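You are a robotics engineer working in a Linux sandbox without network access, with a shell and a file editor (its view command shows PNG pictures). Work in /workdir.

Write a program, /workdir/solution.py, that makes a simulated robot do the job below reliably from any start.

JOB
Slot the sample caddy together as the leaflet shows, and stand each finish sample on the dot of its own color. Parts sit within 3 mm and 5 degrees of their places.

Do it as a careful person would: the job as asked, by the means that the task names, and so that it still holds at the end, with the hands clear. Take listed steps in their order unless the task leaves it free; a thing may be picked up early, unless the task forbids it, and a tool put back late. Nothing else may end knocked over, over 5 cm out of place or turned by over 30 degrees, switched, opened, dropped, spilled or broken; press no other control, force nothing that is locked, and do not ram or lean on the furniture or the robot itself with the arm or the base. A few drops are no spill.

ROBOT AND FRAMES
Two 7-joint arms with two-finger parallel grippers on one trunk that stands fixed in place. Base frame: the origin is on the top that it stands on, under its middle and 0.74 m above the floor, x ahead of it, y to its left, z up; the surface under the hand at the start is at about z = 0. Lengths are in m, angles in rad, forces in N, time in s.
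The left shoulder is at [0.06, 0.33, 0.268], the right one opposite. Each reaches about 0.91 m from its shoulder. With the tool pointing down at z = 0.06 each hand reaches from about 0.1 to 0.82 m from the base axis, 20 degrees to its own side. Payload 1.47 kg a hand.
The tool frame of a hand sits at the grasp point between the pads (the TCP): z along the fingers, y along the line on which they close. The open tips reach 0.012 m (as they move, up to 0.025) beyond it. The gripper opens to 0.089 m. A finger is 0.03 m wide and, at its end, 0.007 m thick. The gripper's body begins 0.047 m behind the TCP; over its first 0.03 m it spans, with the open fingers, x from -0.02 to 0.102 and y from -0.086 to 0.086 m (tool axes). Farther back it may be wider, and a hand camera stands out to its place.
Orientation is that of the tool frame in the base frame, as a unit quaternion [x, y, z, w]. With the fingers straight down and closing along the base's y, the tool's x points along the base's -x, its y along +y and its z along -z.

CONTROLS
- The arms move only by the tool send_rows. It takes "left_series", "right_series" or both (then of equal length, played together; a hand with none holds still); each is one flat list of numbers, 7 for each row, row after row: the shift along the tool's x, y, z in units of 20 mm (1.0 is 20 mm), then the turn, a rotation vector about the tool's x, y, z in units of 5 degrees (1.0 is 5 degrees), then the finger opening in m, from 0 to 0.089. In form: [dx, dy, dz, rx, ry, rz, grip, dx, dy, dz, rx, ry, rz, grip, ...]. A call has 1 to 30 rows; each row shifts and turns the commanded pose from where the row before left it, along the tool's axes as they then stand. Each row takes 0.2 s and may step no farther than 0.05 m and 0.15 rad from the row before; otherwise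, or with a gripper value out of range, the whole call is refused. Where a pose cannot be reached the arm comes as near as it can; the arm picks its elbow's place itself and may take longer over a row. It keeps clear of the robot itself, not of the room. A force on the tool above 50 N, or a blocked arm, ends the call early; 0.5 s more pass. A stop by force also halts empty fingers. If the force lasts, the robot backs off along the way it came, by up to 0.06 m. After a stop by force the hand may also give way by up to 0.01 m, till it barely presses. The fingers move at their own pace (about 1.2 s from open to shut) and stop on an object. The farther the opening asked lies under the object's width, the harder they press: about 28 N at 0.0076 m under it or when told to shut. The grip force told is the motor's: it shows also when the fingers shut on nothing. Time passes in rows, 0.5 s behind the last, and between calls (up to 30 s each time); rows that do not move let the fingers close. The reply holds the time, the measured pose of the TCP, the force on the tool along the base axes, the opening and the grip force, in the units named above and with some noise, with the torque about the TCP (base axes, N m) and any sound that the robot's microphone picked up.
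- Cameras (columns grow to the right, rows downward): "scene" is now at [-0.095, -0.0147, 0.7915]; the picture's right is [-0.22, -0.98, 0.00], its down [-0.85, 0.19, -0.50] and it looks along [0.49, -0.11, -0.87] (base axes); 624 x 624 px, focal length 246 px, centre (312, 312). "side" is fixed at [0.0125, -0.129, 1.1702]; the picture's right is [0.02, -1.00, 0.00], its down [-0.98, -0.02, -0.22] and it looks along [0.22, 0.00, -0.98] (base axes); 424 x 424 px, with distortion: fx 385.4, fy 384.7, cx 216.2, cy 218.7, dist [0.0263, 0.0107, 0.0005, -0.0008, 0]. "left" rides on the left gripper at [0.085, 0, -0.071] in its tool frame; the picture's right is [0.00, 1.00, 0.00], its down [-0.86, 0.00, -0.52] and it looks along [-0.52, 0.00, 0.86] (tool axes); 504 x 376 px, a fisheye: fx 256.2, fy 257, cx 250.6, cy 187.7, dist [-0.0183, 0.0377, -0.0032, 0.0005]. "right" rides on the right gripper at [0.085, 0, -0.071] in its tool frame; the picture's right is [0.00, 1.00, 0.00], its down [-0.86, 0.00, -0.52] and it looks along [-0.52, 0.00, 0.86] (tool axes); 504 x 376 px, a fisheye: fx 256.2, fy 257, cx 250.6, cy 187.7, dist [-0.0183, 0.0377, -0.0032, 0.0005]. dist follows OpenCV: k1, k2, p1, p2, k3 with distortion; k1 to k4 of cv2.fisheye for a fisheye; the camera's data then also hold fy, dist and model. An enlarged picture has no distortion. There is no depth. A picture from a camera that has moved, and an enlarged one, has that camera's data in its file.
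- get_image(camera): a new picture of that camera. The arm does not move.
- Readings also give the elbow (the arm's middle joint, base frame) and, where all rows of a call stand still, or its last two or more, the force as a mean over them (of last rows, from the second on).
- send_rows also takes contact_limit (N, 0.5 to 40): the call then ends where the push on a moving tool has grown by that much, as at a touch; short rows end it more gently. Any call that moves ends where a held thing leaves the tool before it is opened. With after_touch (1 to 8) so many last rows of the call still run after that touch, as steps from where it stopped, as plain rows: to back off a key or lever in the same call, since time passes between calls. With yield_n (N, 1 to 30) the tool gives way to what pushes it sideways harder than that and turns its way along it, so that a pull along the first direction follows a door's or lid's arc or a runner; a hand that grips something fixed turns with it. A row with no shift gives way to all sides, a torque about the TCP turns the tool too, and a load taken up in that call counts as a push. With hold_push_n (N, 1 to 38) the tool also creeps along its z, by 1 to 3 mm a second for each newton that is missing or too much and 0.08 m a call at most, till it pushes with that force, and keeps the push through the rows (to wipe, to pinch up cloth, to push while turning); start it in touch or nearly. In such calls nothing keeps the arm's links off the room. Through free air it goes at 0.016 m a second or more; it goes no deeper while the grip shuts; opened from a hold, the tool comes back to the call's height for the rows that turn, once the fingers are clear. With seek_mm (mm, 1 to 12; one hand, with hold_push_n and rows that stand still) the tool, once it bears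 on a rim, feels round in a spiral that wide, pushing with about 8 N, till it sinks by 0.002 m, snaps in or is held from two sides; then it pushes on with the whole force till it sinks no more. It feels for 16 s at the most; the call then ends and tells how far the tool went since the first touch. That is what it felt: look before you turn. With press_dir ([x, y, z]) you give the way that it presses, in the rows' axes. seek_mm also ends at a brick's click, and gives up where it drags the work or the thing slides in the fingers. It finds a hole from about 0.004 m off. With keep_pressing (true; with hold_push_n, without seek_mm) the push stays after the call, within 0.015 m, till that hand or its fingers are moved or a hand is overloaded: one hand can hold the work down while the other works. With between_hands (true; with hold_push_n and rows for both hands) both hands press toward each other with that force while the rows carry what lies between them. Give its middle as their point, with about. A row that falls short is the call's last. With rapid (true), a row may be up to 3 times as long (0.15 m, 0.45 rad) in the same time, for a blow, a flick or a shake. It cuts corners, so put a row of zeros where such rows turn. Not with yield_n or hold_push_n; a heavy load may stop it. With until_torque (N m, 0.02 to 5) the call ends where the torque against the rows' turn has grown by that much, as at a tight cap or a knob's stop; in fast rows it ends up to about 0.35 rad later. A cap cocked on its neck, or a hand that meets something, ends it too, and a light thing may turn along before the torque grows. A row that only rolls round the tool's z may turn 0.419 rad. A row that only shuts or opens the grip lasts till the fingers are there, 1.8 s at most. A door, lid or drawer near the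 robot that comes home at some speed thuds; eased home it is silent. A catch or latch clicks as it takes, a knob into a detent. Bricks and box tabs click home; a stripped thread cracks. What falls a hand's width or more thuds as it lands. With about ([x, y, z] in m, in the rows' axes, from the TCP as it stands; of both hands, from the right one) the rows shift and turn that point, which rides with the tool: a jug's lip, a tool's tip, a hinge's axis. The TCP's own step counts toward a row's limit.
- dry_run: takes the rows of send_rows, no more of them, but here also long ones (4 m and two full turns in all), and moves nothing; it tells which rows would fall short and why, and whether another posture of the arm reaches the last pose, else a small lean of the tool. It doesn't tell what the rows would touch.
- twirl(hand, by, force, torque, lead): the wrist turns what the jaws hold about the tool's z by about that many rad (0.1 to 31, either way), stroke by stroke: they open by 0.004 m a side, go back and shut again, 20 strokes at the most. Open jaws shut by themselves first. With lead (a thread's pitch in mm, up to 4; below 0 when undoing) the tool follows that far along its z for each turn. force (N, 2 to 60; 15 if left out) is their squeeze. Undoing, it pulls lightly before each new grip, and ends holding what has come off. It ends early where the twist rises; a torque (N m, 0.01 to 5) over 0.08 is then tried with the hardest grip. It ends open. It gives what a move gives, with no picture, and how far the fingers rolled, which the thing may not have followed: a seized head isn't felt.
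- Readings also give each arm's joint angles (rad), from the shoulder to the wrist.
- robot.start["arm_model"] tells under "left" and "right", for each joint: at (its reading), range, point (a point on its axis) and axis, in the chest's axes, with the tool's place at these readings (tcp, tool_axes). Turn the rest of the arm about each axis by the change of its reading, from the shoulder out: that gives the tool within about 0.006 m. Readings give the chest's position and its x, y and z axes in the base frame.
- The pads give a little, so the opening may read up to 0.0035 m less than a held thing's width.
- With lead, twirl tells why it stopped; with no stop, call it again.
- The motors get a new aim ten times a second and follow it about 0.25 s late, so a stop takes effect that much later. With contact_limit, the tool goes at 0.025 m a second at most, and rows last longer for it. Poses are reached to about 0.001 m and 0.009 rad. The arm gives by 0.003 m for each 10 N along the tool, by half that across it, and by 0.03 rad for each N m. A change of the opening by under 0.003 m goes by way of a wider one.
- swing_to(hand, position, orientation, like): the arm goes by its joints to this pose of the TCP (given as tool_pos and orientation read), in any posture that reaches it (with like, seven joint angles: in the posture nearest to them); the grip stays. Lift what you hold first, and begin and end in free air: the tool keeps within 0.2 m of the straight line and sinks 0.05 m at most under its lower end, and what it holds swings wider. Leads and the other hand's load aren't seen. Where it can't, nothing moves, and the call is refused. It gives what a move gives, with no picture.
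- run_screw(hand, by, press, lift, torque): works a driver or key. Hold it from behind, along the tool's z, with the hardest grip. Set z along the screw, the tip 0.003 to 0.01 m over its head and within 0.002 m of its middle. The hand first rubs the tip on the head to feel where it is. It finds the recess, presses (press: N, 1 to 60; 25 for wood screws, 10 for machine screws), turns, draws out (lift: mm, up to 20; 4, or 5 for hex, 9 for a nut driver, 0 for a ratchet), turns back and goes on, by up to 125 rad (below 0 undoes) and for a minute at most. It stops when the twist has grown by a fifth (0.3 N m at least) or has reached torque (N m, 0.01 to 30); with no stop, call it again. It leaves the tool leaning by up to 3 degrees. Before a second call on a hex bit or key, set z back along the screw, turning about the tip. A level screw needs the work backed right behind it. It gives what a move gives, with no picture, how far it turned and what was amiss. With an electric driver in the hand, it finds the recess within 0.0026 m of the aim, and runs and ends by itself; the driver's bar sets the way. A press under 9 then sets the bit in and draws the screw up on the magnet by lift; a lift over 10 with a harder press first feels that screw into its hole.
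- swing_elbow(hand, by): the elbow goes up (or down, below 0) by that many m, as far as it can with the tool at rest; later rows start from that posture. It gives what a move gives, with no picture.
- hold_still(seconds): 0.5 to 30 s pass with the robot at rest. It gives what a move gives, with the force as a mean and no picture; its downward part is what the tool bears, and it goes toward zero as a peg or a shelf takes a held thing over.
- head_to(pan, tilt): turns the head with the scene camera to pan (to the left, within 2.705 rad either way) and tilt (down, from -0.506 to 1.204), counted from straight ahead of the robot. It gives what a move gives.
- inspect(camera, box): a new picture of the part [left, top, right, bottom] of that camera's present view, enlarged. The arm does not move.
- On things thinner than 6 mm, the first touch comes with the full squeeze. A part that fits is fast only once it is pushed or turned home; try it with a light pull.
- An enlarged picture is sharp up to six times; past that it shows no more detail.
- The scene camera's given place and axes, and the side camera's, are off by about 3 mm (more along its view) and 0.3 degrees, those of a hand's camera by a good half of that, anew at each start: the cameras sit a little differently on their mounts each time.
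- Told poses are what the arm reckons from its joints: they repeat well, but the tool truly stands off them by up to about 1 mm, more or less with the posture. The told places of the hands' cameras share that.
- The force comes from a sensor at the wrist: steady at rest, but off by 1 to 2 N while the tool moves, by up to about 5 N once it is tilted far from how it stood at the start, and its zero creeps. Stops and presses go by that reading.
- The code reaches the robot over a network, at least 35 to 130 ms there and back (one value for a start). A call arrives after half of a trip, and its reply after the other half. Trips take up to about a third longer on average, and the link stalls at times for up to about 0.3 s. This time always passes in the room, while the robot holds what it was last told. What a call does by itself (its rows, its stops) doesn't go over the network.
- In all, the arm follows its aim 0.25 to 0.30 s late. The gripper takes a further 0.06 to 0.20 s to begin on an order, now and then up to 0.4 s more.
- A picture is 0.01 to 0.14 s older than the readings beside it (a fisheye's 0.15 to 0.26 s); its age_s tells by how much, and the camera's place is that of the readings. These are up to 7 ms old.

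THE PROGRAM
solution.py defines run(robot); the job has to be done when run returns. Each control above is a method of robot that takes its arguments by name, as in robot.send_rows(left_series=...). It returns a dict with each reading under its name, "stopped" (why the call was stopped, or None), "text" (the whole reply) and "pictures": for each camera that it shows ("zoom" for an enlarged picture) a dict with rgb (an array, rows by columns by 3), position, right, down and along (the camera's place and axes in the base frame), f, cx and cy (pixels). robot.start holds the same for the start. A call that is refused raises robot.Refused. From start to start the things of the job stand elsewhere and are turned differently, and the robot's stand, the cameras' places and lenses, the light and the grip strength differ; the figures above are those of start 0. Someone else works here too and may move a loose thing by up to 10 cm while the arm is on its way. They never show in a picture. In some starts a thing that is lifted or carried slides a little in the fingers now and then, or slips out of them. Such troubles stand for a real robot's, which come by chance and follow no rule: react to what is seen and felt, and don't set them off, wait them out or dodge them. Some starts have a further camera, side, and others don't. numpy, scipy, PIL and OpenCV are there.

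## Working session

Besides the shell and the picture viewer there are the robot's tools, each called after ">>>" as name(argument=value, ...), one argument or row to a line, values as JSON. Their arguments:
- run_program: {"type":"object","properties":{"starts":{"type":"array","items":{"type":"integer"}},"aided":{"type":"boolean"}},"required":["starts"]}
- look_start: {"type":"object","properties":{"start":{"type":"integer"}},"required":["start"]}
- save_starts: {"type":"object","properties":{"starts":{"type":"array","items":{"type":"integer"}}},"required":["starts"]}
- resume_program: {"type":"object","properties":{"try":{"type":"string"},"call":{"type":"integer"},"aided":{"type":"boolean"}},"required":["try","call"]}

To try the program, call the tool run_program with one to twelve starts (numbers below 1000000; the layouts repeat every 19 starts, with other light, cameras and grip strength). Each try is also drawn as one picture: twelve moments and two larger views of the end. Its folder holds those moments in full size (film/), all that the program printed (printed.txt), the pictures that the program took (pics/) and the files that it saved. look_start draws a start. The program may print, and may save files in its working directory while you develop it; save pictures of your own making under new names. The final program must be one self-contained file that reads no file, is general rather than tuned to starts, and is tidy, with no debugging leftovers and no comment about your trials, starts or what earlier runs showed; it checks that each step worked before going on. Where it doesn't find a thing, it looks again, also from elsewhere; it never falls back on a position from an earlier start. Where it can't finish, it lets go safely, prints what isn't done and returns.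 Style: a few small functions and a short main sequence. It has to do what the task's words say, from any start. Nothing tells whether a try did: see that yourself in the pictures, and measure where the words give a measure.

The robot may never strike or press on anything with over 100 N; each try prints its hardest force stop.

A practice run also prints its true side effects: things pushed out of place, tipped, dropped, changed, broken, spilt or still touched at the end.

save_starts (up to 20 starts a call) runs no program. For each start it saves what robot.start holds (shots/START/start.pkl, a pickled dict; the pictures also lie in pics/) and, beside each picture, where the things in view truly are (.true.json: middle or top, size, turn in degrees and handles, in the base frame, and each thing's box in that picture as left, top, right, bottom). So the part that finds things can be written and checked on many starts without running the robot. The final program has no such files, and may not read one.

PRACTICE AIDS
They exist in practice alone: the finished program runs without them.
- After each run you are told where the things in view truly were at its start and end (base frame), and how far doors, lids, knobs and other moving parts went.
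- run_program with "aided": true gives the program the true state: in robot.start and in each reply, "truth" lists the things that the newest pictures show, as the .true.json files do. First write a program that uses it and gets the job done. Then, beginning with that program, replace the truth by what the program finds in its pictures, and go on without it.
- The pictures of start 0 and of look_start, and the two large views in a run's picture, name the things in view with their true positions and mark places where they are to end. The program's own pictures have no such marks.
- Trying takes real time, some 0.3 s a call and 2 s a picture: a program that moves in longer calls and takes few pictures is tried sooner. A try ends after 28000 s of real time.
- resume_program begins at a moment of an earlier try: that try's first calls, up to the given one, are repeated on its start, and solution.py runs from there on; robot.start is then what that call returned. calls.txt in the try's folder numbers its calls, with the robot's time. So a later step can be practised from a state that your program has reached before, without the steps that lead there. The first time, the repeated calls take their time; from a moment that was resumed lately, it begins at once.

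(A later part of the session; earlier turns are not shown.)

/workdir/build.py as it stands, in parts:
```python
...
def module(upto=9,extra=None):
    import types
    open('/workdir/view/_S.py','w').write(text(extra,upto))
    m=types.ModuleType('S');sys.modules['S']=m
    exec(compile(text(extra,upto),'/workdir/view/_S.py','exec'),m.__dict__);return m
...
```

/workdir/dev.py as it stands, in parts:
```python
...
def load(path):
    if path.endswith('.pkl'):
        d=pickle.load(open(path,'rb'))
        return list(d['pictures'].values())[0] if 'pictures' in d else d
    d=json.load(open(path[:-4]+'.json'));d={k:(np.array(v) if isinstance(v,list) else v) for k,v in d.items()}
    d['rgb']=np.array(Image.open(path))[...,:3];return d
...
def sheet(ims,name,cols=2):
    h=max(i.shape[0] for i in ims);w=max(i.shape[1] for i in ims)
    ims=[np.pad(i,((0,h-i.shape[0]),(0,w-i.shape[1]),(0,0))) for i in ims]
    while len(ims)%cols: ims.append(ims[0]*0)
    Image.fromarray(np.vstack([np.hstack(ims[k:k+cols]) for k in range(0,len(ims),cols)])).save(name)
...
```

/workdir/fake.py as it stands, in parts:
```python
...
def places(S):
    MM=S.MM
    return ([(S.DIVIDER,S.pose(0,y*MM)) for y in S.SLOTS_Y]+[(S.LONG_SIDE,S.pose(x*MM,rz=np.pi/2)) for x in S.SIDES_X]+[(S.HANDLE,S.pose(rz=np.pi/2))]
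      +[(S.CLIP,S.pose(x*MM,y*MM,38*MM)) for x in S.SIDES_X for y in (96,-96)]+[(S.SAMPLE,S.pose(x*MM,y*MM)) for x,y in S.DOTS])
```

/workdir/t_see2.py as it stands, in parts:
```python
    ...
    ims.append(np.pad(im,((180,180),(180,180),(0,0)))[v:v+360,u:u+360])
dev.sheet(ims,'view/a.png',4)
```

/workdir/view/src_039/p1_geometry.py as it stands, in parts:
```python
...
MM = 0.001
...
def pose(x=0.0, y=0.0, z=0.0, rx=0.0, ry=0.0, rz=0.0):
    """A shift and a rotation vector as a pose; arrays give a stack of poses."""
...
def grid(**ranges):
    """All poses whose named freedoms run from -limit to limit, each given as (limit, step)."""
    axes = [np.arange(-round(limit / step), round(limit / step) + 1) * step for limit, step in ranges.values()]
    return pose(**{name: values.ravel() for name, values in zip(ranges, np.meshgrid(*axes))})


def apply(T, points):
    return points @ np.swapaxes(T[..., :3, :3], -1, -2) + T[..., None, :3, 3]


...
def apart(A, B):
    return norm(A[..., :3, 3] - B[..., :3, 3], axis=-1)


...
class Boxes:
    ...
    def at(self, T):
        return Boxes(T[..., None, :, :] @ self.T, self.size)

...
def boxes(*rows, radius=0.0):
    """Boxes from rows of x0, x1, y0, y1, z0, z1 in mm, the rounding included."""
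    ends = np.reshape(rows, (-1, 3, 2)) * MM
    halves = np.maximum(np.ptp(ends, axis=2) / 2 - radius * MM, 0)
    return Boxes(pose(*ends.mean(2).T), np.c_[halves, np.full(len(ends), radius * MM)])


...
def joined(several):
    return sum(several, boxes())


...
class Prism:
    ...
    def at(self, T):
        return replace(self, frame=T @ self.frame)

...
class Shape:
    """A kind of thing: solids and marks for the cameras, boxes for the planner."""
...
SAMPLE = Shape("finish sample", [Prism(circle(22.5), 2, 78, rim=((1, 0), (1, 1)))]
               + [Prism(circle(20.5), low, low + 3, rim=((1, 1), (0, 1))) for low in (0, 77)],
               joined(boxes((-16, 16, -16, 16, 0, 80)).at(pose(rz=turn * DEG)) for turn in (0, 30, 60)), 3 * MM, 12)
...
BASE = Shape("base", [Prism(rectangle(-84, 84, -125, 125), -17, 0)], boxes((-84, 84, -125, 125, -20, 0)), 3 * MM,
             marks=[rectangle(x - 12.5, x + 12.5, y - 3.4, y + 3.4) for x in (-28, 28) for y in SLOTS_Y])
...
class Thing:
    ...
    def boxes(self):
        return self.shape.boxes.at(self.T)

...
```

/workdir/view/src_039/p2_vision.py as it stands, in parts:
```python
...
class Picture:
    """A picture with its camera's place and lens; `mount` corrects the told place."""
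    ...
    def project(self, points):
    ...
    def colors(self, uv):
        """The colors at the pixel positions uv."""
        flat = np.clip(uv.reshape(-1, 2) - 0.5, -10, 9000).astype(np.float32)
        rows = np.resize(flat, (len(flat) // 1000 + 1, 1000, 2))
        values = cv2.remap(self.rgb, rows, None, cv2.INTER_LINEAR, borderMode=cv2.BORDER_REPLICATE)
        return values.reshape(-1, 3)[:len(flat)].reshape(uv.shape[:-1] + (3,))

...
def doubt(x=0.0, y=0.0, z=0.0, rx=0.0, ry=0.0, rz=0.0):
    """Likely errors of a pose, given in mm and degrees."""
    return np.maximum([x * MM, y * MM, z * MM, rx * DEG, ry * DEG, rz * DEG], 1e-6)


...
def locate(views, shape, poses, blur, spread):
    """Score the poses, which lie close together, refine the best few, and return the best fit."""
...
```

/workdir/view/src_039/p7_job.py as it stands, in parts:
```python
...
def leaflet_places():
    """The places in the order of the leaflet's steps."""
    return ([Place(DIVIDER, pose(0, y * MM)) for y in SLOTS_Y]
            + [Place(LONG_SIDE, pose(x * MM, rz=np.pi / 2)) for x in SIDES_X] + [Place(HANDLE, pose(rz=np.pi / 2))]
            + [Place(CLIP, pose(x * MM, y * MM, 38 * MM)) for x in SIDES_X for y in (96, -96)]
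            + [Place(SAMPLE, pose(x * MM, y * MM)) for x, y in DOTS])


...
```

>>> run_program(
  starts=[144,145,146,147,148,149,150,151,152,153,154,155],
)

```text
start 144: the program ran to its end; ended at 759 s after 469 calls; force stops 0; side effects: none; picture: runs/039_start144/film.png
truly, at the start (base frame, m): short divider middle [0.422, 0.348, 0.036], turned -6.0 degrees; short divider middle [0.426, 0.387, 0.036], turned -6.0 degrees; short divider middle [0.43, 0.427, 0.036], turned -6.0 degrees; short divider middle [0.434, 0.467, 0.036], turned -6.0 degrees; long side middle [0.383, -0.025, 0.031], turned -6.0 degrees; long side middle [0.378, -0.07, 0.031], turned -6.0 degrees; handle panel middle [0.373, -0.115, 0.069], turned -6.0 degrees; corner clip middle [0.172, 0.031, 0.011], turned 97.0 degrees; corner clip middle [0.318, -0.252, 0.011], turned -47.0 degrees; corner clip middle [0.204, -0.275, 0.011], turned -116.0 degrees; corner clip middle [0.12, 0.028, 0.011], turned 78.0 degrees; white finish sample middle [0.419, -0.203, 0.04], turned -70.0 degrees; yellow finish sample middle [0.261, 0.288, 0.04], turned -83.0 degrees; red finish sample middle [0.548, 0.332, 0.04], turned -80.0 degrees; grey finish sample middle [0.304, 0.661, 0.04], turned 81.0 degrees; brown finish sample middle [0.552, 0.172, 0.04], turned 97.0 degrees
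truly, at the end (base frame, m): short divider middle [0.413, 0.259, 0.04], turned -6.0 degrees; short divider middle [0.407, 0.195, 0.04], turned -6.0 degrees; short divider middle [0.4, 0.131, 0.04], turned -6.0 degrees; short divider middle [0.393, 0.068, 0.04], turned -6.0 degrees; long side middle [0.458, 0.157, 0.045], turned 84.0 degrees; long side middle [0.348, 0.169, 0.045], turned -96.0 degrees; handle panel middle [0.403, 0.163, 0.083], turned 84.0 degrees; corner clip middle [0.468, 0.253, 0.069], turned 174.0 degrees; corner clip middle [0.359, 0.264, 0.069], turned -6.0 degrees; corner clip middle [0.338, 0.073, 0.069], turned -96.0 degrees; corner clip middle [0.448, 0.062, 0.069], turned 84.0 degrees; white finish sample middle [0.382, 0.23, 0.06], turned 13.0 degrees; yellow finish sample middle [0.376, 0.166, 0.06], turned -25.0 degrees; red finish sample middle [0.369, 0.102, 0.06], turned -84.0 degrees; grey finish sample middle [0.437, 0.224, 0.06], turned 129.0 degrees; brown finish sample middle [0.431, 0.16, 0.06], turned 149.0 degrees

start 145: the program ran to its end; ended at 799 s after 489 calls; force stops 0; side effects: none; picture: runs/039_start145/film.png
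truly, at the start (base frame, m): short divider middle [0.372, 0.198, 0.036], turned -6.0 degrees; short divider middle [0.376, 0.237, 0.036], turned -6.0 degrees; short divider middle [0.38, 0.277, 0.036], turned -6.0 degrees; short divider middle [0.384, 0.317, 0.036], turned -6.0 degrees; long side middle [0.333, -0.175, 0.031], turned -6.0 degrees; long side middle [0.328, -0.22, 0.031], turned -6.0 degrees; handle panel middle [0.323, -0.265, 0.069], turned -6.0 degrees; corner clip middle [0.061, -0.219, 0.011], turned 23.0 degrees; corner clip middle [0.26, -0.446, 0.011], turned 177.0 degrees; corner clip middle [0.172, -0.089, 0.011], turned -27.0 degrees; corner clip middle [0.073, -0.166, 0.011], turned -159.0 degrees; white finish sample middle [0.306, -0.39, 0.04], turned 96.0 degrees; yellow finish sample middle [0.467, 0.376, 0.04], turned -146.0 degrees; red finish sample middle [0.495, -0.052, 0.04], turned 59.0 degrees; grey finish sample middle [0.164, 0.306, 0.04], turned 17.0 degrees; brown finish sample middle [0.554, 0.25, 0.04], turned 76.0 degrees
truly, at the end (base frame, m): short divider middle [0.34, -0.085, 0.04], turned -7.0 degrees; short divider middle [0.348, -0.021, 0.04], turned -7.0 degrees; short divider middle [0.357, 0.042, 0.04], turned -7.0 degrees; short divider middle [0.365, 0.106, 0.04], turned -7.0 degrees; long side middle [0.407, 0.004, 0.045], turned -97.0 degrees; long side middle [0.298, 0.017, 0.045], turned 83.0 degrees; handle panel middle [0.352, 0.011, 0.083], turned 83.0 degrees; corner clip middle [0.394, -0.092, 0.069], turned 83.0 degrees; corner clip middle [0.286, -0.077, 0.069], turned -97.0 degrees; corner clip middle [0.42, 0.098, 0.069], turned -8.0 degrees; corner clip middle [0.31, 0.112, 0.069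], turned 173.0 degrees; white finish sample middle [0.334, 0.078, 0.06], turned 107.0 degrees; yellow finish sample middle [0.324, 0.014, 0.06], turned 154.0 degrees; red finish sample middle [0.316, -0.049, 0.06], turned 16.0 degrees; grey finish sample middle [0.388, 0.07, 0.06], turned 48.0 degrees; brown finish sample middle [0.379, 0.007, 0.06], turned -33.0 degrees

start 146: the program ran to its end; ended at 785 s after 478 calls; force stops 0; side effects: none; picture: runs/039_start146/film.png
truly, at the start (base frame, m): short divider middle [0.372, 0.098, 0.036], turned -6.0 degrees; short divider middle [0.376, 0.137, 0.036], turned -6.0 degrees; short divider middle [0.38, 0.177, 0.036], turned -6.0 degrees; short divider middle [0.384, 0.217, 0.036], turned -6.0 degrees; long side middle [0.333, -0.275, 0.031], turned -6.0 degrees; long side middle [0.328, -0.32, 0.031], turned -6.0 degrees; handle panel middle [0.323, -0.365, 0.069], turned -6.0 degrees; corner clip middle [0.151, -0.248, 0.011], turned -86.0 degrees; corner clip middle [0.167, -0.067, 0.011], turned -168.0 degrees; corner clip middle [0.179, -0.335, 0.011], turned -139.0 degrees; white finish sample middle [0.321, -0.555, 0.04], turned 157.0 degrees; yellow finish sample middle [0.252, 0.312, 0.04], turned -21.0 degrees; red finish sample middle [0.294, -0.449, 0.04], turned 74.0 degrees; grey finish sample middle [0.217, 0.207, 0.04], turned -98.0 degrees; brown finish sample middle [0.202, 0.055, 0.04], turned 155.0 degrees; black finish sample middle [0.517, 0.282, 0.04], turned -37.0 degrees
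truly, at the end (base frame, m): short divider middle [0.362, 0.009, 0.04], turned -6.0 degrees; short divider middle [0.355, -0.055, 0.04], turned -6.0 degrees; short divider middle [0.348, -0.118, 0.04], turned -6.0 degrees; short divider middle [0.341, -0.182, 0.04], turned -6.0 degrees; long side middle [0.406, -0.093, 0.045], turned 84.0 degrees; long side middle [0.296, -0.081, 0.045], turned 84.0 degrees; handle panel middle [0.351, -0.087, 0.083], turned 84.0 degrees; corner clip middle [0.287, -0.176, 0.069], turned -96.0 degrees; corner clip middle [0.416, 0.003, 0.069], turned 174.0 degrees; corner clip middle [0.306, 0.014, 0.069], turned 174.0 degrees; corner clip middle [0.396, -0.188, 0.069], turned -6.0 degrees; white finish sample middle [0.331, -0.02, 0.06], turned -151.0 degrees; yellow finish sample middle [0.323, -0.083, 0.06], turned -84.0 degrees; red finish sample middle [0.318, -0.147, 0.06], turned 84.0 degrees; grey finish sample middle [0.386, -0.025, 0.06], turned -107.0 degrees; brown finish sample middle [0.378, -0.088, 0.06], turned 128.0 degrees

start 147: the program ran to its end; ended at 815 s after 491 calls; force stops 0; side effects: none; picture: runs/039_start147/film.png
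truly, at the start (base frame, m): short divider middle [0.322, 0.048, 0.036], turned -6.0 degrees; short divider middle [0.326, 0.087, 0.036], turned -6.0 degrees; short divider middle [0.33, 0.127, 0.036], turned -6.0 degrees; short divider middle [0.334, 0.167, 0.036], turned -6.0 degrees; long side middle [0.283, -0.325, 0.031], turned -6.0 degrees; long side middle [0.278, -0.37, 0.031], turned -6.0 degrees; handle panel middle [0.273, -0.415, 0.069], turned -6.0 degrees; corner clip middle [0.231, -0.521, 0.011], turned 122.0 degrees; corner clip middle [0.043, -0.152, 0.011], turned -146.0 degrees; corner clip middle [-0.046, -0.45, 0.011], turned -1.0 degrees; white finish sample middle [0.183, -0.643, 0.04], turned 30.0 degrees; yellow finish sample middle [0.209, 0.188, 0.04], turned -44.0 degrees; red finish sample middle [0.112, -0.097, 0.04], turned 145.0 degrees; grey finish sample middle [0.283, 0.283, 0.04], turned -112.0 degrees; brown finish sample middle [0.454, -0.102, 0.04], turned -13.0 degrees; black finish sample middle [0.46, 0.262, 0.04], turned 112.0 degrees
truly, at the end (base frame, m): short divider middle [0.293, -0.232, 0.04], turned -6.0 degrees; short divider middle [0.3, -0.169, 0.04], turned -6.0 degrees; short divider middle [0.306, -0.105, 0.04], turned -6.0 degrees; short divider middle [0.312, -0.041, 0.04], turned -6.0 degrees; long side middle [0.357, -0.142, 0.045], turned 85.0 degrees; long side middle [0.248, -0.131, 0.045], turned 84.0 degrees; handle panel middle [0.303, -0.137, 0.083], turned 85.0 degrees; corner clip middle [0.348, -0.238, 0.069], turned -6.0 degrees; corner clip middle [0.257, -0.036, 0.069], turned 175.0 degrees; corner clip middle [0.366, -0.047, 0.069], turned -96.0 degrees; corner clip middle [0.239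, -0.226, 0.069], turned 84.0 degrees; white finish sample middle [0.282, -0.072, 0.06], turned 118.0 degrees; yellow finish sample middle [0.275, -0.135, 0.06], turned -93.0 degrees; red finish sample middle [0.269, -0.198, 0.06], turned -172.0 degrees; grey finish sample middle [0.336, -0.076, 0.06], turned -85.0 degrees; brown finish sample middle [0.33, -0.139, 0.06], turned 38.0 degrees

start 148: the program ran to its end; ended at 857 s after 502 calls; force stops 0; side effects: none; picture: runs/039_start148/film.png
truly, at the start (base frame, m): short divider middle [0.372, 0.198, 0.036], turned -6.0 degrees; short divider middle [0.376, 0.237, 0.036], turned -6.0 degrees; short divider middle [0.38, 0.277, 0.036], turned -6.0 degrees; short divider middle [0.384, 0.317, 0.036], turned -6.0 degrees; long side middle [0.333, -0.175, 0.031], turned -6.0 degrees; long side middle [0.328, -0.22, 0.031], turned -6.0 degrees; handle panel middle [0.323, -0.265, 0.069], turned -6.0 degrees; corner clip middle [0.175, -0.175, 0.011], turned -65.0 degrees; corner clip middle [0.078, -0.154, 0.011], turned -41.0 degrees; corner clip middle [0.116, -0.224, 0.011], turned 23.0 degrees; corner clip middle [0.204, -0.39, 0.011], turned -151.0 degrees; white finish sample middle [0.442, -0.397, 0.04], turned 63.0 degrees; yellow finish sample middle [0.638, 0.277, 0.04], turned -88.0 degrees; red finish sample middle [0.524, -0.316, 0.04], turned -178.0 degrees; grey finish sample middle [0.23, 0.347, 0.04], turned -25.0 degrees; brown finish sample middle [0.514, 0.289, 0.04], turned 74.0 degrees
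truly, at the end (base frame, m): short divider middle [0.343, -0.082, 0.04], turned -6.0 degrees; short divider middle [0.35, -0.019, 0.04], turned -6.0 degrees; short divider middle [0.357, 0.045, 0.04], turned -6.0 degrees; short divider middle [0.363, 0.108, 0.04], turned -6.0 degrees; long side middle [0.408, 0.007, 0.045], turned 84.0 degrees; long side middle [0.299, 0.018, 0.045], turned 84.0 degrees; handle panel middle [0.353, 0.013, 0.083], turned 84.0 degrees; corner clip middle [0.309, 0.114, 0.069], turned -6.0 degrees; corner clip middle [0.418, 0.103, 0.069], turned -7.0 degrees; corner clip middle [0.289, -0.077, 0.069], turned -6.0 degrees; corner clip middle [0.399, -0.088, 0.069], turned 174.0 degrees; white finish sample middle [0.333, 0.08, 0.06], turned 176.0 degrees; yellow finish sample middle [0.325, 0.017, 0.06], turned -104.0 degrees; red finish sample middle [0.319, -0.049, 0.06], turned 155.0 degrees; grey finish sample middle [0.387, 0.074, 0.06], turned 50.0 degrees; brown finish sample middle [0.38, 0.01, 0.06], turned 28.0 degrees

start 149: the program ran to its end; ended at 741 s after 474 calls; force stops 0; side effects: none; picture: runs/039_start149/film.png
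truly, at the start (base frame, m): short divider middle [0.422, 0.348, 0.036], turned -6.0 degrees; short divider middle [0.426, 0.387, 0.036], turned -6.0 degrees; short divider middle [0.43, 0.427, 0.036], turned -6.0 degrees; short divider middle [0.434, 0.467, 0.036], turned -6.0 degrees; long side middle [0.383, -0.025, 0.031], turned -6.0 degrees; long side middle [0.378, -0.07, 0.031], turned -6.0 degrees; handle panel middle [0.373, -0.115, 0.069], turned -6.0 degrees; corner clip middle [0.121, -0.102, 0.011], turned -163.0 degrees; corner clip middle [0.197, -0.135, 0.011], turned 102.0 degrees; corner clip middle [0.044, -0.121, 0.011], turned 145.0 degrees; corner clip middle [0.237, -0.332, 0.011], turned 52.0 degrees; white finish sample middle [0.464, -0.206, 0.04], turned -68.0 degrees; yellow finish sample middle [0.348, 0.581, 0.04], turned -165.0 degrees; red finish sample middle [0.259, 0.138, 0.04], turned -66.0 degrees; grey finish sample middle [0.565, 0.555, 0.04], turned 152.0 degrees; brown finish sample middle [0.545, 0.363, 0.04], turned 145.0 degrees
truly, at the end (base frame, m): short divider middle [0.393, 0.068, 0.04], turned -6.0 degrees; short divider middle [0.4, 0.131, 0.04], turned -6.0 degrees; short divider middle [0.406, 0.195, 0.04], turned -6.0 degrees; short divider middle [0.413, 0.259, 0.04], turned -6.0 degrees; long side middle [0.457, 0.158, 0.045], turned 84.0 degrees; long side middle [0.348, 0.169, 0.045], turned -96.0 degrees; handle panel middle [0.403, 0.163, 0.083], turned 84.0 degrees; corner clip middle [0.448, 0.062, 0.069], turned -96.0 degrees; corner clip middle [0.358, 0.265, 0.069], turned 174.0 degrees; corner clip middle [0.468, 0.253, 0.069], turned -96.0 degrees; corner clip middle [0.338, 0.073, 0.069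], turned 84.0 degrees; white finish sample middle [0.381, 0.23, 0.06], turned -51.0 degrees; yellow finish sample middle [0.376, 0.166, 0.06], turned 132.0 degrees; red finish sample middle [0.369, 0.103, 0.06], turned -105.0 degrees; grey finish sample middle [0.435, 0.224, 0.06], turned 82.0 degrees; brown finish sample middle [0.431, 0.16, 0.06], turned 50.0 degrees

start 150: the program ran to its end; ended at 748 s after 474 calls; force stops 0; side effects: none; picture: runs/039_start150/film.png
truly, at the start (base frame, m): short divider middle [0.372, 0.248, 0.036], turned -6.0 degrees; short divider middle [0.376, 0.287, 0.036], turned -6.0 degrees; short divider middle [0.38, 0.327, 0.036], turned -6.0 degrees; short divider middle [0.384, 0.367, 0.036], turned -6.0 degrees; long side middle [0.333, -0.125, 0.031], turned -6.0 degrees; long side middle [0.328, -0.17, 0.031], turned -6.0 degrees; handle panel middle [0.323, -0.215, 0.069], turned -6.0 degrees; corner clip middle [0.122, -0.16, 0.011], turned 141.0 degrees; corner clip middle [0.21, -0.059, 0.011], turned -168.0 degrees; corner clip middle [0.233, -0.322, 0.011], turned 174.0 degrees; corner clip middle [0.171, -0.242, 0.011], turned 126.0 degrees; white finish sample middle [0.3, -0.333, 0.04], turned -74.0 degrees; yellow finish sample middle [0.251, 0.386, 0.04], turned -127.0 degrees; red finish sample middle [0.481, -0.358, 0.04], turned -47.0 degrees; grey finish sample middle [0.499, 0.246, 0.04], turned -164.0 degrees; brown finish sample middle [0.498, 0.028, 0.04], turned 157.0 degrees
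truly, at the end (base frame, m): short divider middle [0.343, -0.032, 0.04], turned -6.0 degrees; short divider middle [0.35, 0.031, 0.04], turned -6.0 degrees; short divider middle [0.356, 0.095, 0.04], turned -6.0 degrees; short divider middle [0.363, 0.159, 0.04], turned -6.0 degrees; long side middle [0.408, 0.057, 0.045], turned -96.0 degrees; long side middle [0.298, 0.068, 0.045], turned 84.0 degrees; handle panel middle [0.353, 0.063, 0.083], turned 84.0 degrees; corner clip middle [0.397, -0.038, 0.069], turned 174.0 degrees; corner clip middle [0.418, 0.153, 0.069], turned -96.0 degrees; corner clip middle [0.288, -0.027, 0.069], turned 174.0 degrees; corner clip middle [0.309, 0.164, 0.069], turned 84.0 degrees; white finish sample middle [0.333, 0.129, 0.06], turned -87.0 degrees; yellow finish sample middle [0.326, 0.066, 0.06], turned -174.0 degrees; red finish sample middle [0.318, 0.003, 0.06], turned 6.0 degrees; grey finish sample middle [0.386, 0.124, 0.06], turned 157.0 degrees; brown finish sample middle [0.379, 0.06, 0.06], turned 113.0 degrees

start 151: the program ran to its end; ended at 808 s after 492 calls; force stops 0; side effects: none; picture: runs/039_start151/film.png
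truly, at the start (base frame, m): short divider middle [0.372, 0.298, 0.036], turned -6.0 degrees; short divider middle [0.376, 0.337, 0.036], turned -6.0 degrees; short divider middle [0.38, 0.377, 0.036], turned -6.0 degrees; short divider middle [0.384, 0.417, 0.036], turned -6.0 degrees; long side middle [0.333, -0.075, 0.031], turned -6.0 degrees; long side middle [0.328, -0.12, 0.031], turned -6.0 degrees; handle panel middle [0.323, -0.165, 0.069], turned -6.0 degrees; corner clip middle [0.127, -0.151, 0.011], turned 100.0 degrees; corner clip middle [0.115, -0.22, 0.011], turned -165.0 degrees; corner clip middle [0.13, 0.033, 0.011], turned 94.0 degrees; corner clip middle [0.12, -0.1, 0.011], turned 26.0 degrees; white finish sample middle [0.446, -0.224, 0.04], turned 80.0 degrees; yellow finish sample middle [0.528, 0.407, 0.04], turned 97.0 degrees; red finish sample middle [0.186, 0.057, 0.04], turned 163.0 degrees; grey finish sample middle [0.249, 0.428, 0.04], turned 15.0 degrees; brown finish sample middle [0.497, 0.269, 0.04], turned -107.0 degrees
truly, at the end (base frame, m): short divider middle [0.363, 0.209, 0.04], turned -6.0 degrees; short divider middle [0.356, 0.145, 0.04], turned -6.0 degrees; short divider middle [0.35, 0.082, 0.04], turned -6.0 degrees; short divider middle [0.343, 0.018, 0.04], turned -6.0 degrees; long side middle [0.407, 0.108, 0.045], turned 84.0 degrees; long side middle [0.298, 0.119, 0.045], turned -96.0 degrees; handle panel middle [0.353, 0.113, 0.083], turned 84.0 degrees; corner clip middle [0.398, 0.012, 0.069], turned 84.0 degrees; corner clip middle [0.308, 0.214, 0.069], turned 84.0 degrees; corner clip middle [0.289, 0.023, 0.069], turned -96.0 degrees; corner clip middle [0.417, 0.203, 0.069], turned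 84.0 degrees; white finish sample middle [0.332, 0.18, 0.06], turned 109.0 degrees; yellow finish sample middle [0.326, 0.117, 0.06], turned 91.0 degrees; red finish sample middle [0.318, 0.053, 0.06], turned -139.0 degrees; grey finish sample middle [0.387, 0.174, 0.06], turned 4.0 degrees; brown finish sample middle [0.381, 0.11, 0.06], turned -106.0 degrees

start 152: the program ran to its end; ended at 919 s after 563 calls; force stops 0; side effects: none; picture: runs/039_start152/film.png
truly, at the start (base frame, m): short divider middle [0.372, 0.048, 0.036], turned -6.0 degrees; short divider middle [0.376, 0.087, 0.036], turned -6.0 degrees; short divider middle [0.38, 0.127, 0.036], turned -6.0 degrees; short divider middle [0.384, 0.167, 0.036], turned -6.0 degrees; long side middle [0.333, -0.325, 0.031], turned -6.0 degrees; long side middle [0.328, -0.37, 0.031], turned -6.0 degrees; handle panel middle [0.323, -0.415, 0.069], turned -6.0 degrees; corner clip middle [0.179, -0.102, 0.011], turned 117.0 degrees; corner clip middle [0.223, -0.62, 0.011], turned -20.0 degrees; corner clip middle [0.175, -0.18, 0.011], turned 96.0 degrees; corner clip middle [0.368, -0.478, 0.011], turned -131.0 degrees; white finish sample middle [0.504, -0.585, 0.04], turned -4.0 degrees; yellow finish sample middle [0.16, 0.026, 0.04], turned -25.0 degrees; red finish sample middle [0.499, -0.391, 0.04], turned 50.0 degrees; grey finish sample middle [0.315, 0.342, 0.04], turned 100.0 degrees; brown finish sample middle [0.507, -0.04, 0.04], turned -85.0 degrees
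truly, at the end (base frame, m): short divider middle [0.342, -0.232, 0.04], turned -6.0 degrees; short divider middle [0.348, -0.168, 0.04], turned -6.0 degrees; short divider middle [0.355, -0.104, 0.04], turned -6.0 degrees; short divider middle [0.361, -0.041, 0.04], turned -6.0 degrees; long side middle [0.406, -0.142, 0.045], turned 84.0 degrees; long side middle [0.297, -0.13, 0.045], turned 84.0 degrees; handle panel middle [0.352, -0.136, 0.083], turned 84.0 degrees; corner clip middle [0.416, -0.047, 0.069], turned -6.0 degrees; corner clip middle [0.306, -0.035, 0.069], turned 84.0 degrees; corner clip middle [0.287, -0.226, 0.069], turned 174.0 degrees; corner clip middle [0.396, -0.237, 0.069], turned -96.0 degrees; white finish sample middle [0.33, -0.071, 0.06], turned 56.0 degrees; yellow finish sample middle [0.324, -0.133, 0.06], turned -32.0 degrees; red finish sample middle [0.317, -0.197, 0.06], turned 138.0 degrees; grey finish sample middle [0.385, -0.075, 0.06], turned 48.0 degrees; brown finish sample middle [0.379, -0.138, 0.06], turned -169.0 degrees

start 153: the program ran to its end; ended at 822 s after 496 calls; force stops 0; side effects: none; picture: runs/039_start153/film.png
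truly, at the start (base frame, m): short divider middle [0.372, -0.002, 0.036], turned -6.0 degrees; short divider middle [0.376, 0.037, 0.036], turned -6.0 degrees; short divider middle [0.38, 0.077, 0.036], turned -6.0 degrees; short divider middle [0.384, 0.117, 0.036], turned -6.0 degrees; long side middle [0.333, -0.375, 0.031], turned -6.0 degrees; long side middle [0.328, -0.42, 0.031], turned -6.0 degrees; handle panel middle [0.323, -0.465, 0.069], turned -6.0 degrees; corner clip middle [0.15, -0.205, 0.011], turned -72.0 degrees; corner clip middle [0.12, -0.506, 0.011], turned -1.0 degrees; corner clip middle [0.051, -0.222, 0.011], turned -9.0 degrees; corner clip middle [0.155, -0.431, 0.011], turned 42.0 degrees; white finish sample middle [0.463, -0.536, 0.04], turned 110.0 degrees; yellow finish sample middle [0.12, 0.003, 0.04], turned -12.0 degrees; red finish sample middle [0.501, -0.288, 0.04], turned -163.0 degrees; grey finish sample middle [0.247, -0.004, 0.04], turned 89.0 degrees; brown finish sample middle [0.494, -0.145, 0.04], turned 92.0 degrees
truly, at the end (base frame, m): short divider middle [0.342, -0.281, 0.04], turned -6.0 degrees; short divider middle [0.349, -0.218, 0.04], turned -6.0 degrees; short divider middle [0.356, -0.154, 0.04], turned -6.0 degrees; short divider middle [0.363, -0.09, 0.04], turned -6.0 degrees; long side middle [0.408, -0.191, 0.045], turned 84.0 degrees; long side middle [0.298, -0.179, 0.045], turned 84.0 degrees; handle panel middle [0.353, -0.185, 0.083], turned 84.0 degrees; corner clip middle [0.397, -0.287, 0.069], turned -6.0 degrees; corner clip middle [0.309, -0.084, 0.069], turned 84.0 degrees; corner clip middle [0.287, -0.276, 0.069], turned 84.0 degrees; corner clip middle [0.418, -0.096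, 0.069], turned 84.0 degrees; white finish sample middle [0.332, -0.118, 0.06], turned -75.0 degrees; yellow finish sample middle [0.326, -0.182, 0.06], turned -17.0 degrees; red finish sample middle [0.319, -0.245, 0.06], turned -93.0 degrees; grey finish sample middle [0.386, -0.125, 0.06], turned 138.0 degrees; brown finish sample middle [0.38, -0.189, 0.06], turned 92.0 degrees

start 154: the program ran to its end; ended at 876 s after 542 calls; force stops 0; side effects: none; picture: runs/039_start154/film.png
truly, at the start (base frame, m): short divider middle [0.372, 0.398, 0.036], turned -6.0 degrees; short divider middle [0.376, 0.437, 0.036], turned -6.0 degrees; short divider middle [0.38, 0.477, 0.036], turned -6.0 degrees; short divider middle [0.384, 0.517, 0.036], turned -6.0 degrees; long side middle [0.333, 0.025, 0.031], turned -6.0 degrees; long side middle [0.328, -0.02, 0.031], turned -6.0 degrees; handle panel middle [0.323, -0.065, 0.069], turned -6.0 degrees; corner clip middle [0.205, 0.106, 0.011], turned -94.0 degrees; corner clip middle [0.302, -0.113, 0.011], turned 159.0 degrees; corner clip middle [0.088, 0.005, 0.011], turned -12.0 degrees; corner clip middle [0.176, 0.048, 0.011], turned -173.0 degrees; white finish sample middle [0.431, -0.247, 0.04], turned 158.0 degrees; yellow finish sample middle [0.553, 0.617, 0.04], turned 113.0 degrees; red finish sample middle [0.493, 0.154, 0.04], turned -17.0 degrees; grey finish sample middle [0.389, 0.653, 0.04], turned 125.0 degrees; brown finish sample middle [0.518, 0.478, 0.04], turned -168.0 degrees
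truly, at the end (base frame, m): short divider middle [0.342, 0.118, 0.04], turned -6.0 degrees; short divider middle [0.349, 0.182, 0.04], turned -6.0 degrees; short divider middle [0.355, 0.245, 0.04], turned -6.0 degrees; short divider middle [0.362, 0.309, 0.04], turned -6.0 degrees; long side middle [0.407, 0.208, 0.045], turned 84.0 degrees; long side middle [0.297, 0.22, 0.045], turned -96.0 degrees; handle panel middle [0.352, 0.214, 0.083], turned 84.0 degrees; corner clip middle [0.417, 0.303, 0.069], turned -6.0 degrees; corner clip middle [0.307, 0.315, 0.069], turned -96.0 degrees; corner clip middle [0.287, 0.124, 0.069], turned -96.0 degrees; corner clip middle [0.397, 0.112, 0.069], turned -96.0 degrees; white finish sample middle [0.332, 0.28, 0.06], turned -113.0 degrees; yellow finish sample middle [0.324, 0.217, 0.06], turned 57.0 degrees; red finish sample middle [0.318, 0.152, 0.06], turned 38.0 degrees; grey finish sample middle [0.385, 0.274, 0.06], turned 109.0 degrees; brown finish sample middle [0.378, 0.211, 0.06], turned -122.0 degrees

start 155: the program ran to its end; ended at 706 s after 455 calls; force stops 0; side effects: none; picture: runs/039_start155/film.png
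truly, at the start (base frame, m): short divider middle [0.372, 0.298, 0.036], turned -6.0 degrees; short divider middle [0.376, 0.337, 0.036], turned -6.0 degrees; short divider middle [0.38, 0.377, 0.036], turned -6.0 degrees; short divider middle [0.384, 0.417, 0.036], turned -6.0 degrees; long side middle [0.333, -0.075, 0.031], turned -6.0 degrees; long side middle [0.328, -0.12, 0.031], turned -6.0 degrees; handle panel middle [0.323, -0.165, 0.069], turned -6.0 degrees; corner clip middle [0.195, 0.058, 0.011], turned 117.0 degrees; corner clip middle [0.16, -0.042, 0.011], turned -54.0 degrees; corner clip middle [0.132, -0.145, 0.011], turned -25.0 degrees; corner clip middle [0.13, -0.232, 0.011], turned 122.0 degrees; white finish sample middle [0.272, -0.272, 0.04], turned -57.0 degrees; yellow finish sample middle [0.339, 0.508, 0.04], turned 89.0 degrees; red finish sample middle [0.511, -0.199, 0.04], turned 30.0 degrees; grey finish sample middle [0.21, 0.13, 0.04], turned 101.0 degrees; brown finish sample middle [0.5, 0.131, 0.04], turned 95.0 degrees
truly, at the end (base frame, m): short divider middle [0.363, 0.209, 0.04], turned -6.0 degrees; short divider middle [0.356, 0.145, 0.04], turned -6.0 degrees; short divider middle [0.35, 0.081, 0.04], turned -6.0 degrees; short divider middle [0.343, 0.018, 0.04], turned 174.0 degrees; long side middle [0.407, 0.107, 0.045], turned 84.0 degrees; long side middle [0.298, 0.119, 0.045], turned -96.0 degrees; handle panel middle [0.353, 0.113, 0.083], turned 84.0 degrees; corner clip middle [0.398, 0.012, 0.069], turned 174.0 degrees; corner clip middle [0.417, 0.203, 0.069], turned -6.0 degrees; corner clip middle [0.308, 0.214, 0.069], turned -6.0 degrees; corner clip middle [0.289, 0.023, 0.069], turned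 84.0 degrees; white finish sample middle [0.331, 0.18, 0.06], turned 10.0 degrees; yellow finish sample middle [0.325, 0.116, 0.06], turned -13.0 degrees; red finish sample middle [0.32, 0.053, 0.06], turned 112.0 degrees; grey finish sample middle [0.386, 0.174, 0.06], turned 130.0 degrees; brown finish sample middle [0.38, 0.11, 0.06], turned 56.0 degrees
```

```bash
cd /workdir; ls runs/039_start144 runs/039_start144/film; ls runs/039_start144/pics | tail -6; cat runs/039_start*/printed.txt | head; grep -l "truly" -r runs/039_start144 | head -3; for s in $(seq 144 155); do echo -n "$s: "; grep -c . runs/039_start$s/calls.txt; done | tr '\n' ' '; tail -3 runs/039_start152/calls.txt
```

```text
runs/039_start144:
calls.txt
film
film.png
pics
printed.txt
solution.py

runs/039_start144/film:
00_0s.png
01_26s.png
02_63s.png
03_106s.png
04_134s.png
05_187s.png
06_237s.png
07_334s.png
08_417s.png
09_578s.png
10_680s.png
11_759s.png
510_zoom.json
510_zoom.png
516_left.json
516_left.png
517_zoom.json
517_zoom.png
144: 469 145: 489 146: 478 147: 491 148: 502 149: 474 150: 474 151: 492 152: 563 153: 496 154: 541 155: 455 561 914.5 s get_image
562 914.6 s inspect
563 918.5 s swing_to
```

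```bash
cd /workdir && cat > t_end.py <<'E'
import numpy as np
# dividers(4), long sides(2), handle, clips(4), white, yellow, red, grey, brown : x y in mm
D={144:"413 259 407 195 400 131 393 68 458 157 348 169 403 163 468 253 359 264 338 73 448 62 382 230 376 166 369 102 437 224 431 160",
145:"340 -85 348 -21 357 42 365 106 407 4 298 17 352 11 394 -92 286 -77 420 98 310 112 334 78 324 14 316 -49 388 70 379 7",
146:"362 9 355 -55 348 -118 341 -182 406 -93 296 -81 351 -87 287 -176 416 3 306 14 396 -188 331 -20 323 -83 318 -147 386 -25 378 -88",
147:"293 -232 300 -169 306 -105 312 -41 357 -142 248 -131 303 -137 348 -238 257 -36 366 -47 239 -226 282 -72 275 -135 269 -198 336 -76 330 -139",
148:"343 -82 350 -19 357 45 363 108 408 7 299 18 353 13 309 114 418 103 289 -77 399 -88 333 80 325 17 319 -49 387 74 380 10",
149:"393 68 400 131 406 195 413 259 457 158 348 169 403 163 448 62 358 265 468 253 338 73 381 230 376 166 369 103 435 224 431 160",
150:"343 -32 350 31 356 95 363 159 408 57 298 68 353 63 397 -38 418 153 288 -27 309 164 333 129 326 66 318 3 386 124 379 60",
151:"363 209 356 145 350 82 343 18 407 108 298 119 353 113 398 12 308 214 289 23 417 203 332 180 326 117 318 53 387 174 381 110",
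152:"342 -232 348 -168 355 -104 361 -41 406 -142 297 -130 352 -136 416 -47 306 -35 287 -226 396 -237 330 -71 324 -133 317 -197 385 -75 379 -138",
153:"342 -281 349 -218 356 -154 363 -90 408 -191 298 -179 353 -185 397 -287 309 -84 287 -276 418 -96 332 -118 326 -182 319 -245 386 -125 380 -189",
154:"342 118 349 182 355 245 362 309 407 208 297 220 352 214 417 303 307 315 287 124 397 112 332 280 324 217 318 152 385 274 378 211",
155:"363 209 356 145 350 81 343 18 407 107 298 119 353 113 398 12 417 203 308 214 289 23 331 180 325 116 320 53 386 174 380 110"}
nom=np.array([1j*y for y in(-96,-32,32,96)]+[55,-55,0]+[x+1j*y for x in(55,-55) for y in(96,-96)])
dots=np.array([-27.5+64j,-27.5,-27.5-64j,27.5+64j,27.5])
FR={}
for s,t in D.items():
    v=np.array(t.split(),float);z=v[::2]+1j*v[1::2];c=z[:11].mean();r=np.exp(-6j*np.pi/180)
    m=nom[abs((z[:11,None]-c)/r-nom).argmin(1)];r=np.sum((z[:11]-c)*m.conj());r/=abs(r);FR[s]=(c,r)
    if __name__=='__main__': print(s,len(set(m)),f'yaw {np.degrees(np.angle(r)):.1f} frame parts max {abs((z[:11]-c)/r-m).max():.1f}  samples',abs((z[11:]-c)/r-dots).round(1))
E
python3 t_end.py
```

```text
144 11 yaw -6.0 frame parts max 0.6  samples [0.7 0.2 0.4 0.3 0.5]
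145 11 yaw -7.5 frame parts max 0.9  samples [0.7 1.2 1.  0.3 0.7]
146 11 yaw -6.0 frame parts max 0.8  samples [0.4 1.3 0.9 1.2 1.7]
147 11 yaw -5.6 frame parts max 1.0  samples [1.7 1.  0.3 0.4 0.4]
148 11 yaw -5.9 frame parts max 0.9  samples [0.7 1.7 1.2 0.4 0.8]
149 11 yaw -5.9 frame parts max 0.7  samples [1.2 0.5 0.5 1.9 0.9]
150 11 yaw -6.0 frame parts max 0.9  samples [0.8 0.4 1.2 1.1 1.4]
151 11 yaw -5.8 frame parts max 0.7  samples [0.3 1.1 1.3 0.4 0.9]
152 11 yaw -5.9 frame parts max 0.7  samples [1.5 0.4 0.5 0.5 1. ]
153 11 yaw -6.3 frame parts max 1.2  samples [1.  0.8 1.3 1.1 0.4]
154 11 yaw -6.0 frame parts max 0.7  samples [0.7 0.8 0.9 1.1 1.4]
155 11 yaw -5.8 frame parts max 0.8  samples [1.1 0.6 1.2 0.7 0.4]
```

```bash
cd /workdir && cat > t_fin.py <<'E'
import glob,numpy as np,cv2,dev,build
from t_end import FR
S=build.module()
tiles=[]
def rect(path,c,r,z):
    p=S.Picture(dev.load(path));T=S.pose(c.real/1e3,c.imag/1e3,0.02,rz=np.angle(r))
    u,v=np.meshgrid(np.arange(130,-130,-1.)/1e3,np.arange(90,-90,-1.)/1e3)
    pts=S.apply(T,np.stack([v,u,0*u+z],-1).reshape(-1,3))
    return (((p.colors(p.project(pts))-25).clip(0,255)/255)**0.7*255).astype(np.uint8).reshape(u.shape+(3,))
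for s,(c,r) in FR.items():
    zs=sorted(glob.glob(f'runs/039_start{s}/pics/*_zoom.png'),key=lambda f:int(f.split('/')[-1].split('_')[0]))
    a,b=rect(zs[0],c,r,0),rect(zs[-1],c,r,0.08)
    cv2.putText(a,str(s),(2,14),0,0.5,(255,255,255),1);tiles.append(np.hstack([a,b]))
dev.sheet(tiles,'view/a.png',3)
E
OMP_NUM_THREADS=1 python3 t_fin.py
```

```text
(no output)
```

View /workdir/view/a.png

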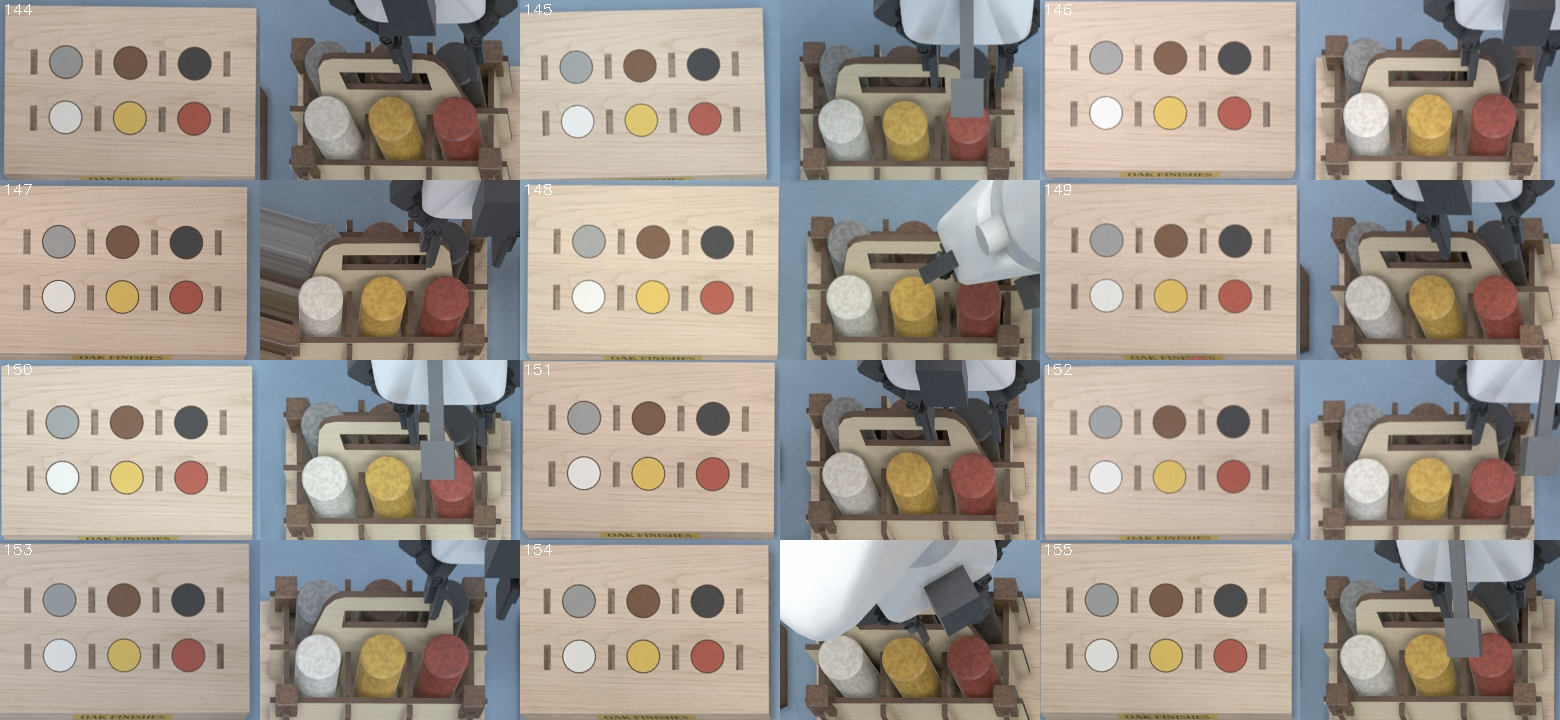

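```bash
cd /workdir && cat > t_fin2.py <<'E'
import glob,numpy as np,cv2,dev,build,json
from t_end import FR
S=build.module();MM=S.MM
tiles=[];places=S.leaflet_places()
solids=[s.at(p.T) for p in places[:11] for s in p.shape.solids]
CAD=S.Shape('c',S.BASE.solids+solids,S.BASE.boxes,3*MM,marks=S.BASE.marks)
for s,(c,r) in FR.items():
    fs=sorted(glob.glob(f'runs/039_start{s}/pics/*_left.png')+glob.glob(f'runs/039_start{s}/pics/*_right.png'),key=lambda f:int(f.split('/')[-1].split('_')[0]))
    p=S.Picture(dev.load(fs[-1]));T=S.pose(c.real/1e3,c.imag/1e3,0.02,rz=np.angle(r))
    rods=lambda T,but=None:S.joined(S.SAMPLE.boxes.at(T@q.T) for k,q in enumerate(places[11:]) if k!=but)
    f=S.locate([(p,rods(T))],CAD,T@S.grid(x=(.008,.002),y=(.008,.002)),2*MM,S.doubt(3,3,2,.3,.3,.5));T=f.T
    frame=S.joined(q.shape.boxes.at(T@q.T) for q in places[:11]);out=[]
    for k,q in enumerate(places[11:]):
        g=S.locate([(p,frame+rods(T,k))],S.SAMPLE,T@q.T@S.grid(x=(.006,.002),y=(.006,.002)),1.2*MM,S.doubt(2,2,0,0,0,1))
        out.append(f'{S.apart(g.T,T@q.T)*1e3:.1f}({g.share:.2f})')
    print(s,f'caddy {f.share:.2f}','grey brown BLACK white yellow red:',*out)
    uv=p.project((T@S.pose(z=.05))[:3,3]).astype(int);im=np.pad(p.data['rgb'],((150,150),(150,150),(0,0)))[uv[1]+15:uv[1]+285,uv[0]:uv[0]+300]
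    im=np.ascontiguousarray(((im/255.)**.65*255).astype(np.uint8));cv2.putText(im,str(s),(2,14),0,0.5,(255,255,255),1);tiles.append(im)
dev.sheet(tiles,'view/a.png',4)
E
OMP_NUM_THREADS=1 python3 t_fin2.py; cat runs/039_start152/pics/$(ls runs/039_start152/pics | grep left.json | tail -1) | tr -d ' \n' | cut -c1-500
```

```text
144 caddy 0.85 grey brown BLACK white yellow red: 0.2(0.83) 0.5(0.94) 0.5(0.86) 0.7(0.93) 0.2(0.92) 0.4(0.85)
145 caddy 0.75 grey brown BLACK white yellow red: 2.0(0.00) 8.5(0.00) 1.1(0.76) 0.7(0.87) 1.7(0.89) 0.6(0.85)
146 caddy 0.86 grey brown BLACK white yellow red: 0.7(0.80) 1.3(0.92) 1.0(0.92) 0.8(0.93) 1.6(0.93) 0.2(0.71)
147 caddy 0.85 grey brown BLACK white yellow red: 1.0(0.90) 0.3(0.93) 0.3(0.92) 1.3(0.93) 0.7(0.92) 0.5(0.85)
148 caddy 0.82 grey brown BLACK white yellow red: 0.3(0.94) 0.8(0.86) 0.4(0.47) 0.5(0.77) 1.8(0.78) 1.8(0.78)
149 caddy 0.88 grey brown BLACK white yellow red: 1.7(0.90) 0.7(0.95) 0.4(0.92) 1.1(0.93) 0.3(0.92) 0.4(0.75)
150 caddy 0.76 grey brown BLACK white yellow red: 6.3(0.00) 8.5(0.00) 0.9(0.94) 0.3(0.87) 0.4(0.89) 0.4(0.93)
151 caddy 0.84 grey brown BLACK white yellow red: 0.6(0.93) 0.3(0.95) 1.0(0.86) 0.5(0.93) 0.7(0.91) 1.3(0.94)
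152 caddy 0.72 grey brown BLACK white yellow red: 6.0(0.00) 8.5(0.00) 0.8(0.91) 1.6(0.83) 0.4(0.89) 1.0(0.92)
153 caddy 0.89 grey brown BLACK white yellow red: 1.1(0.87) 0.3(0.89) 0.4(0.95) 1.1(0.93) 0.4(0.91) 1.1(0.94)
154 caddy 0.85 grey brown BLACK white yellow red: 0.7(0.89) 1.1(0.81) 0.8(0.84) 0.2(0.95) 1.7(0.92) 0.7(0.78)
155 caddy 0.84 grey brown BLACK white yellow red: 4.0(0.00) 7.2(0.00) 0.4(0.75) 0.7(0.89) 0.3(0.75) 1.4(0.71)
{"position":[0.4081,-0.1416,0.2649],"right":[-0.1095,-0.994,0.0025],"down":[-0.8519,0.0952,0.5149],"along":[-0.5121,0.0542,-0.8572],"f":256.2,"cx":250.6,"cy":187.7,"fy":257.0,"dist":[-0.0183,0.0377,-0.0032,0.0005],"model":"fisheye","age_s":0.208}
```

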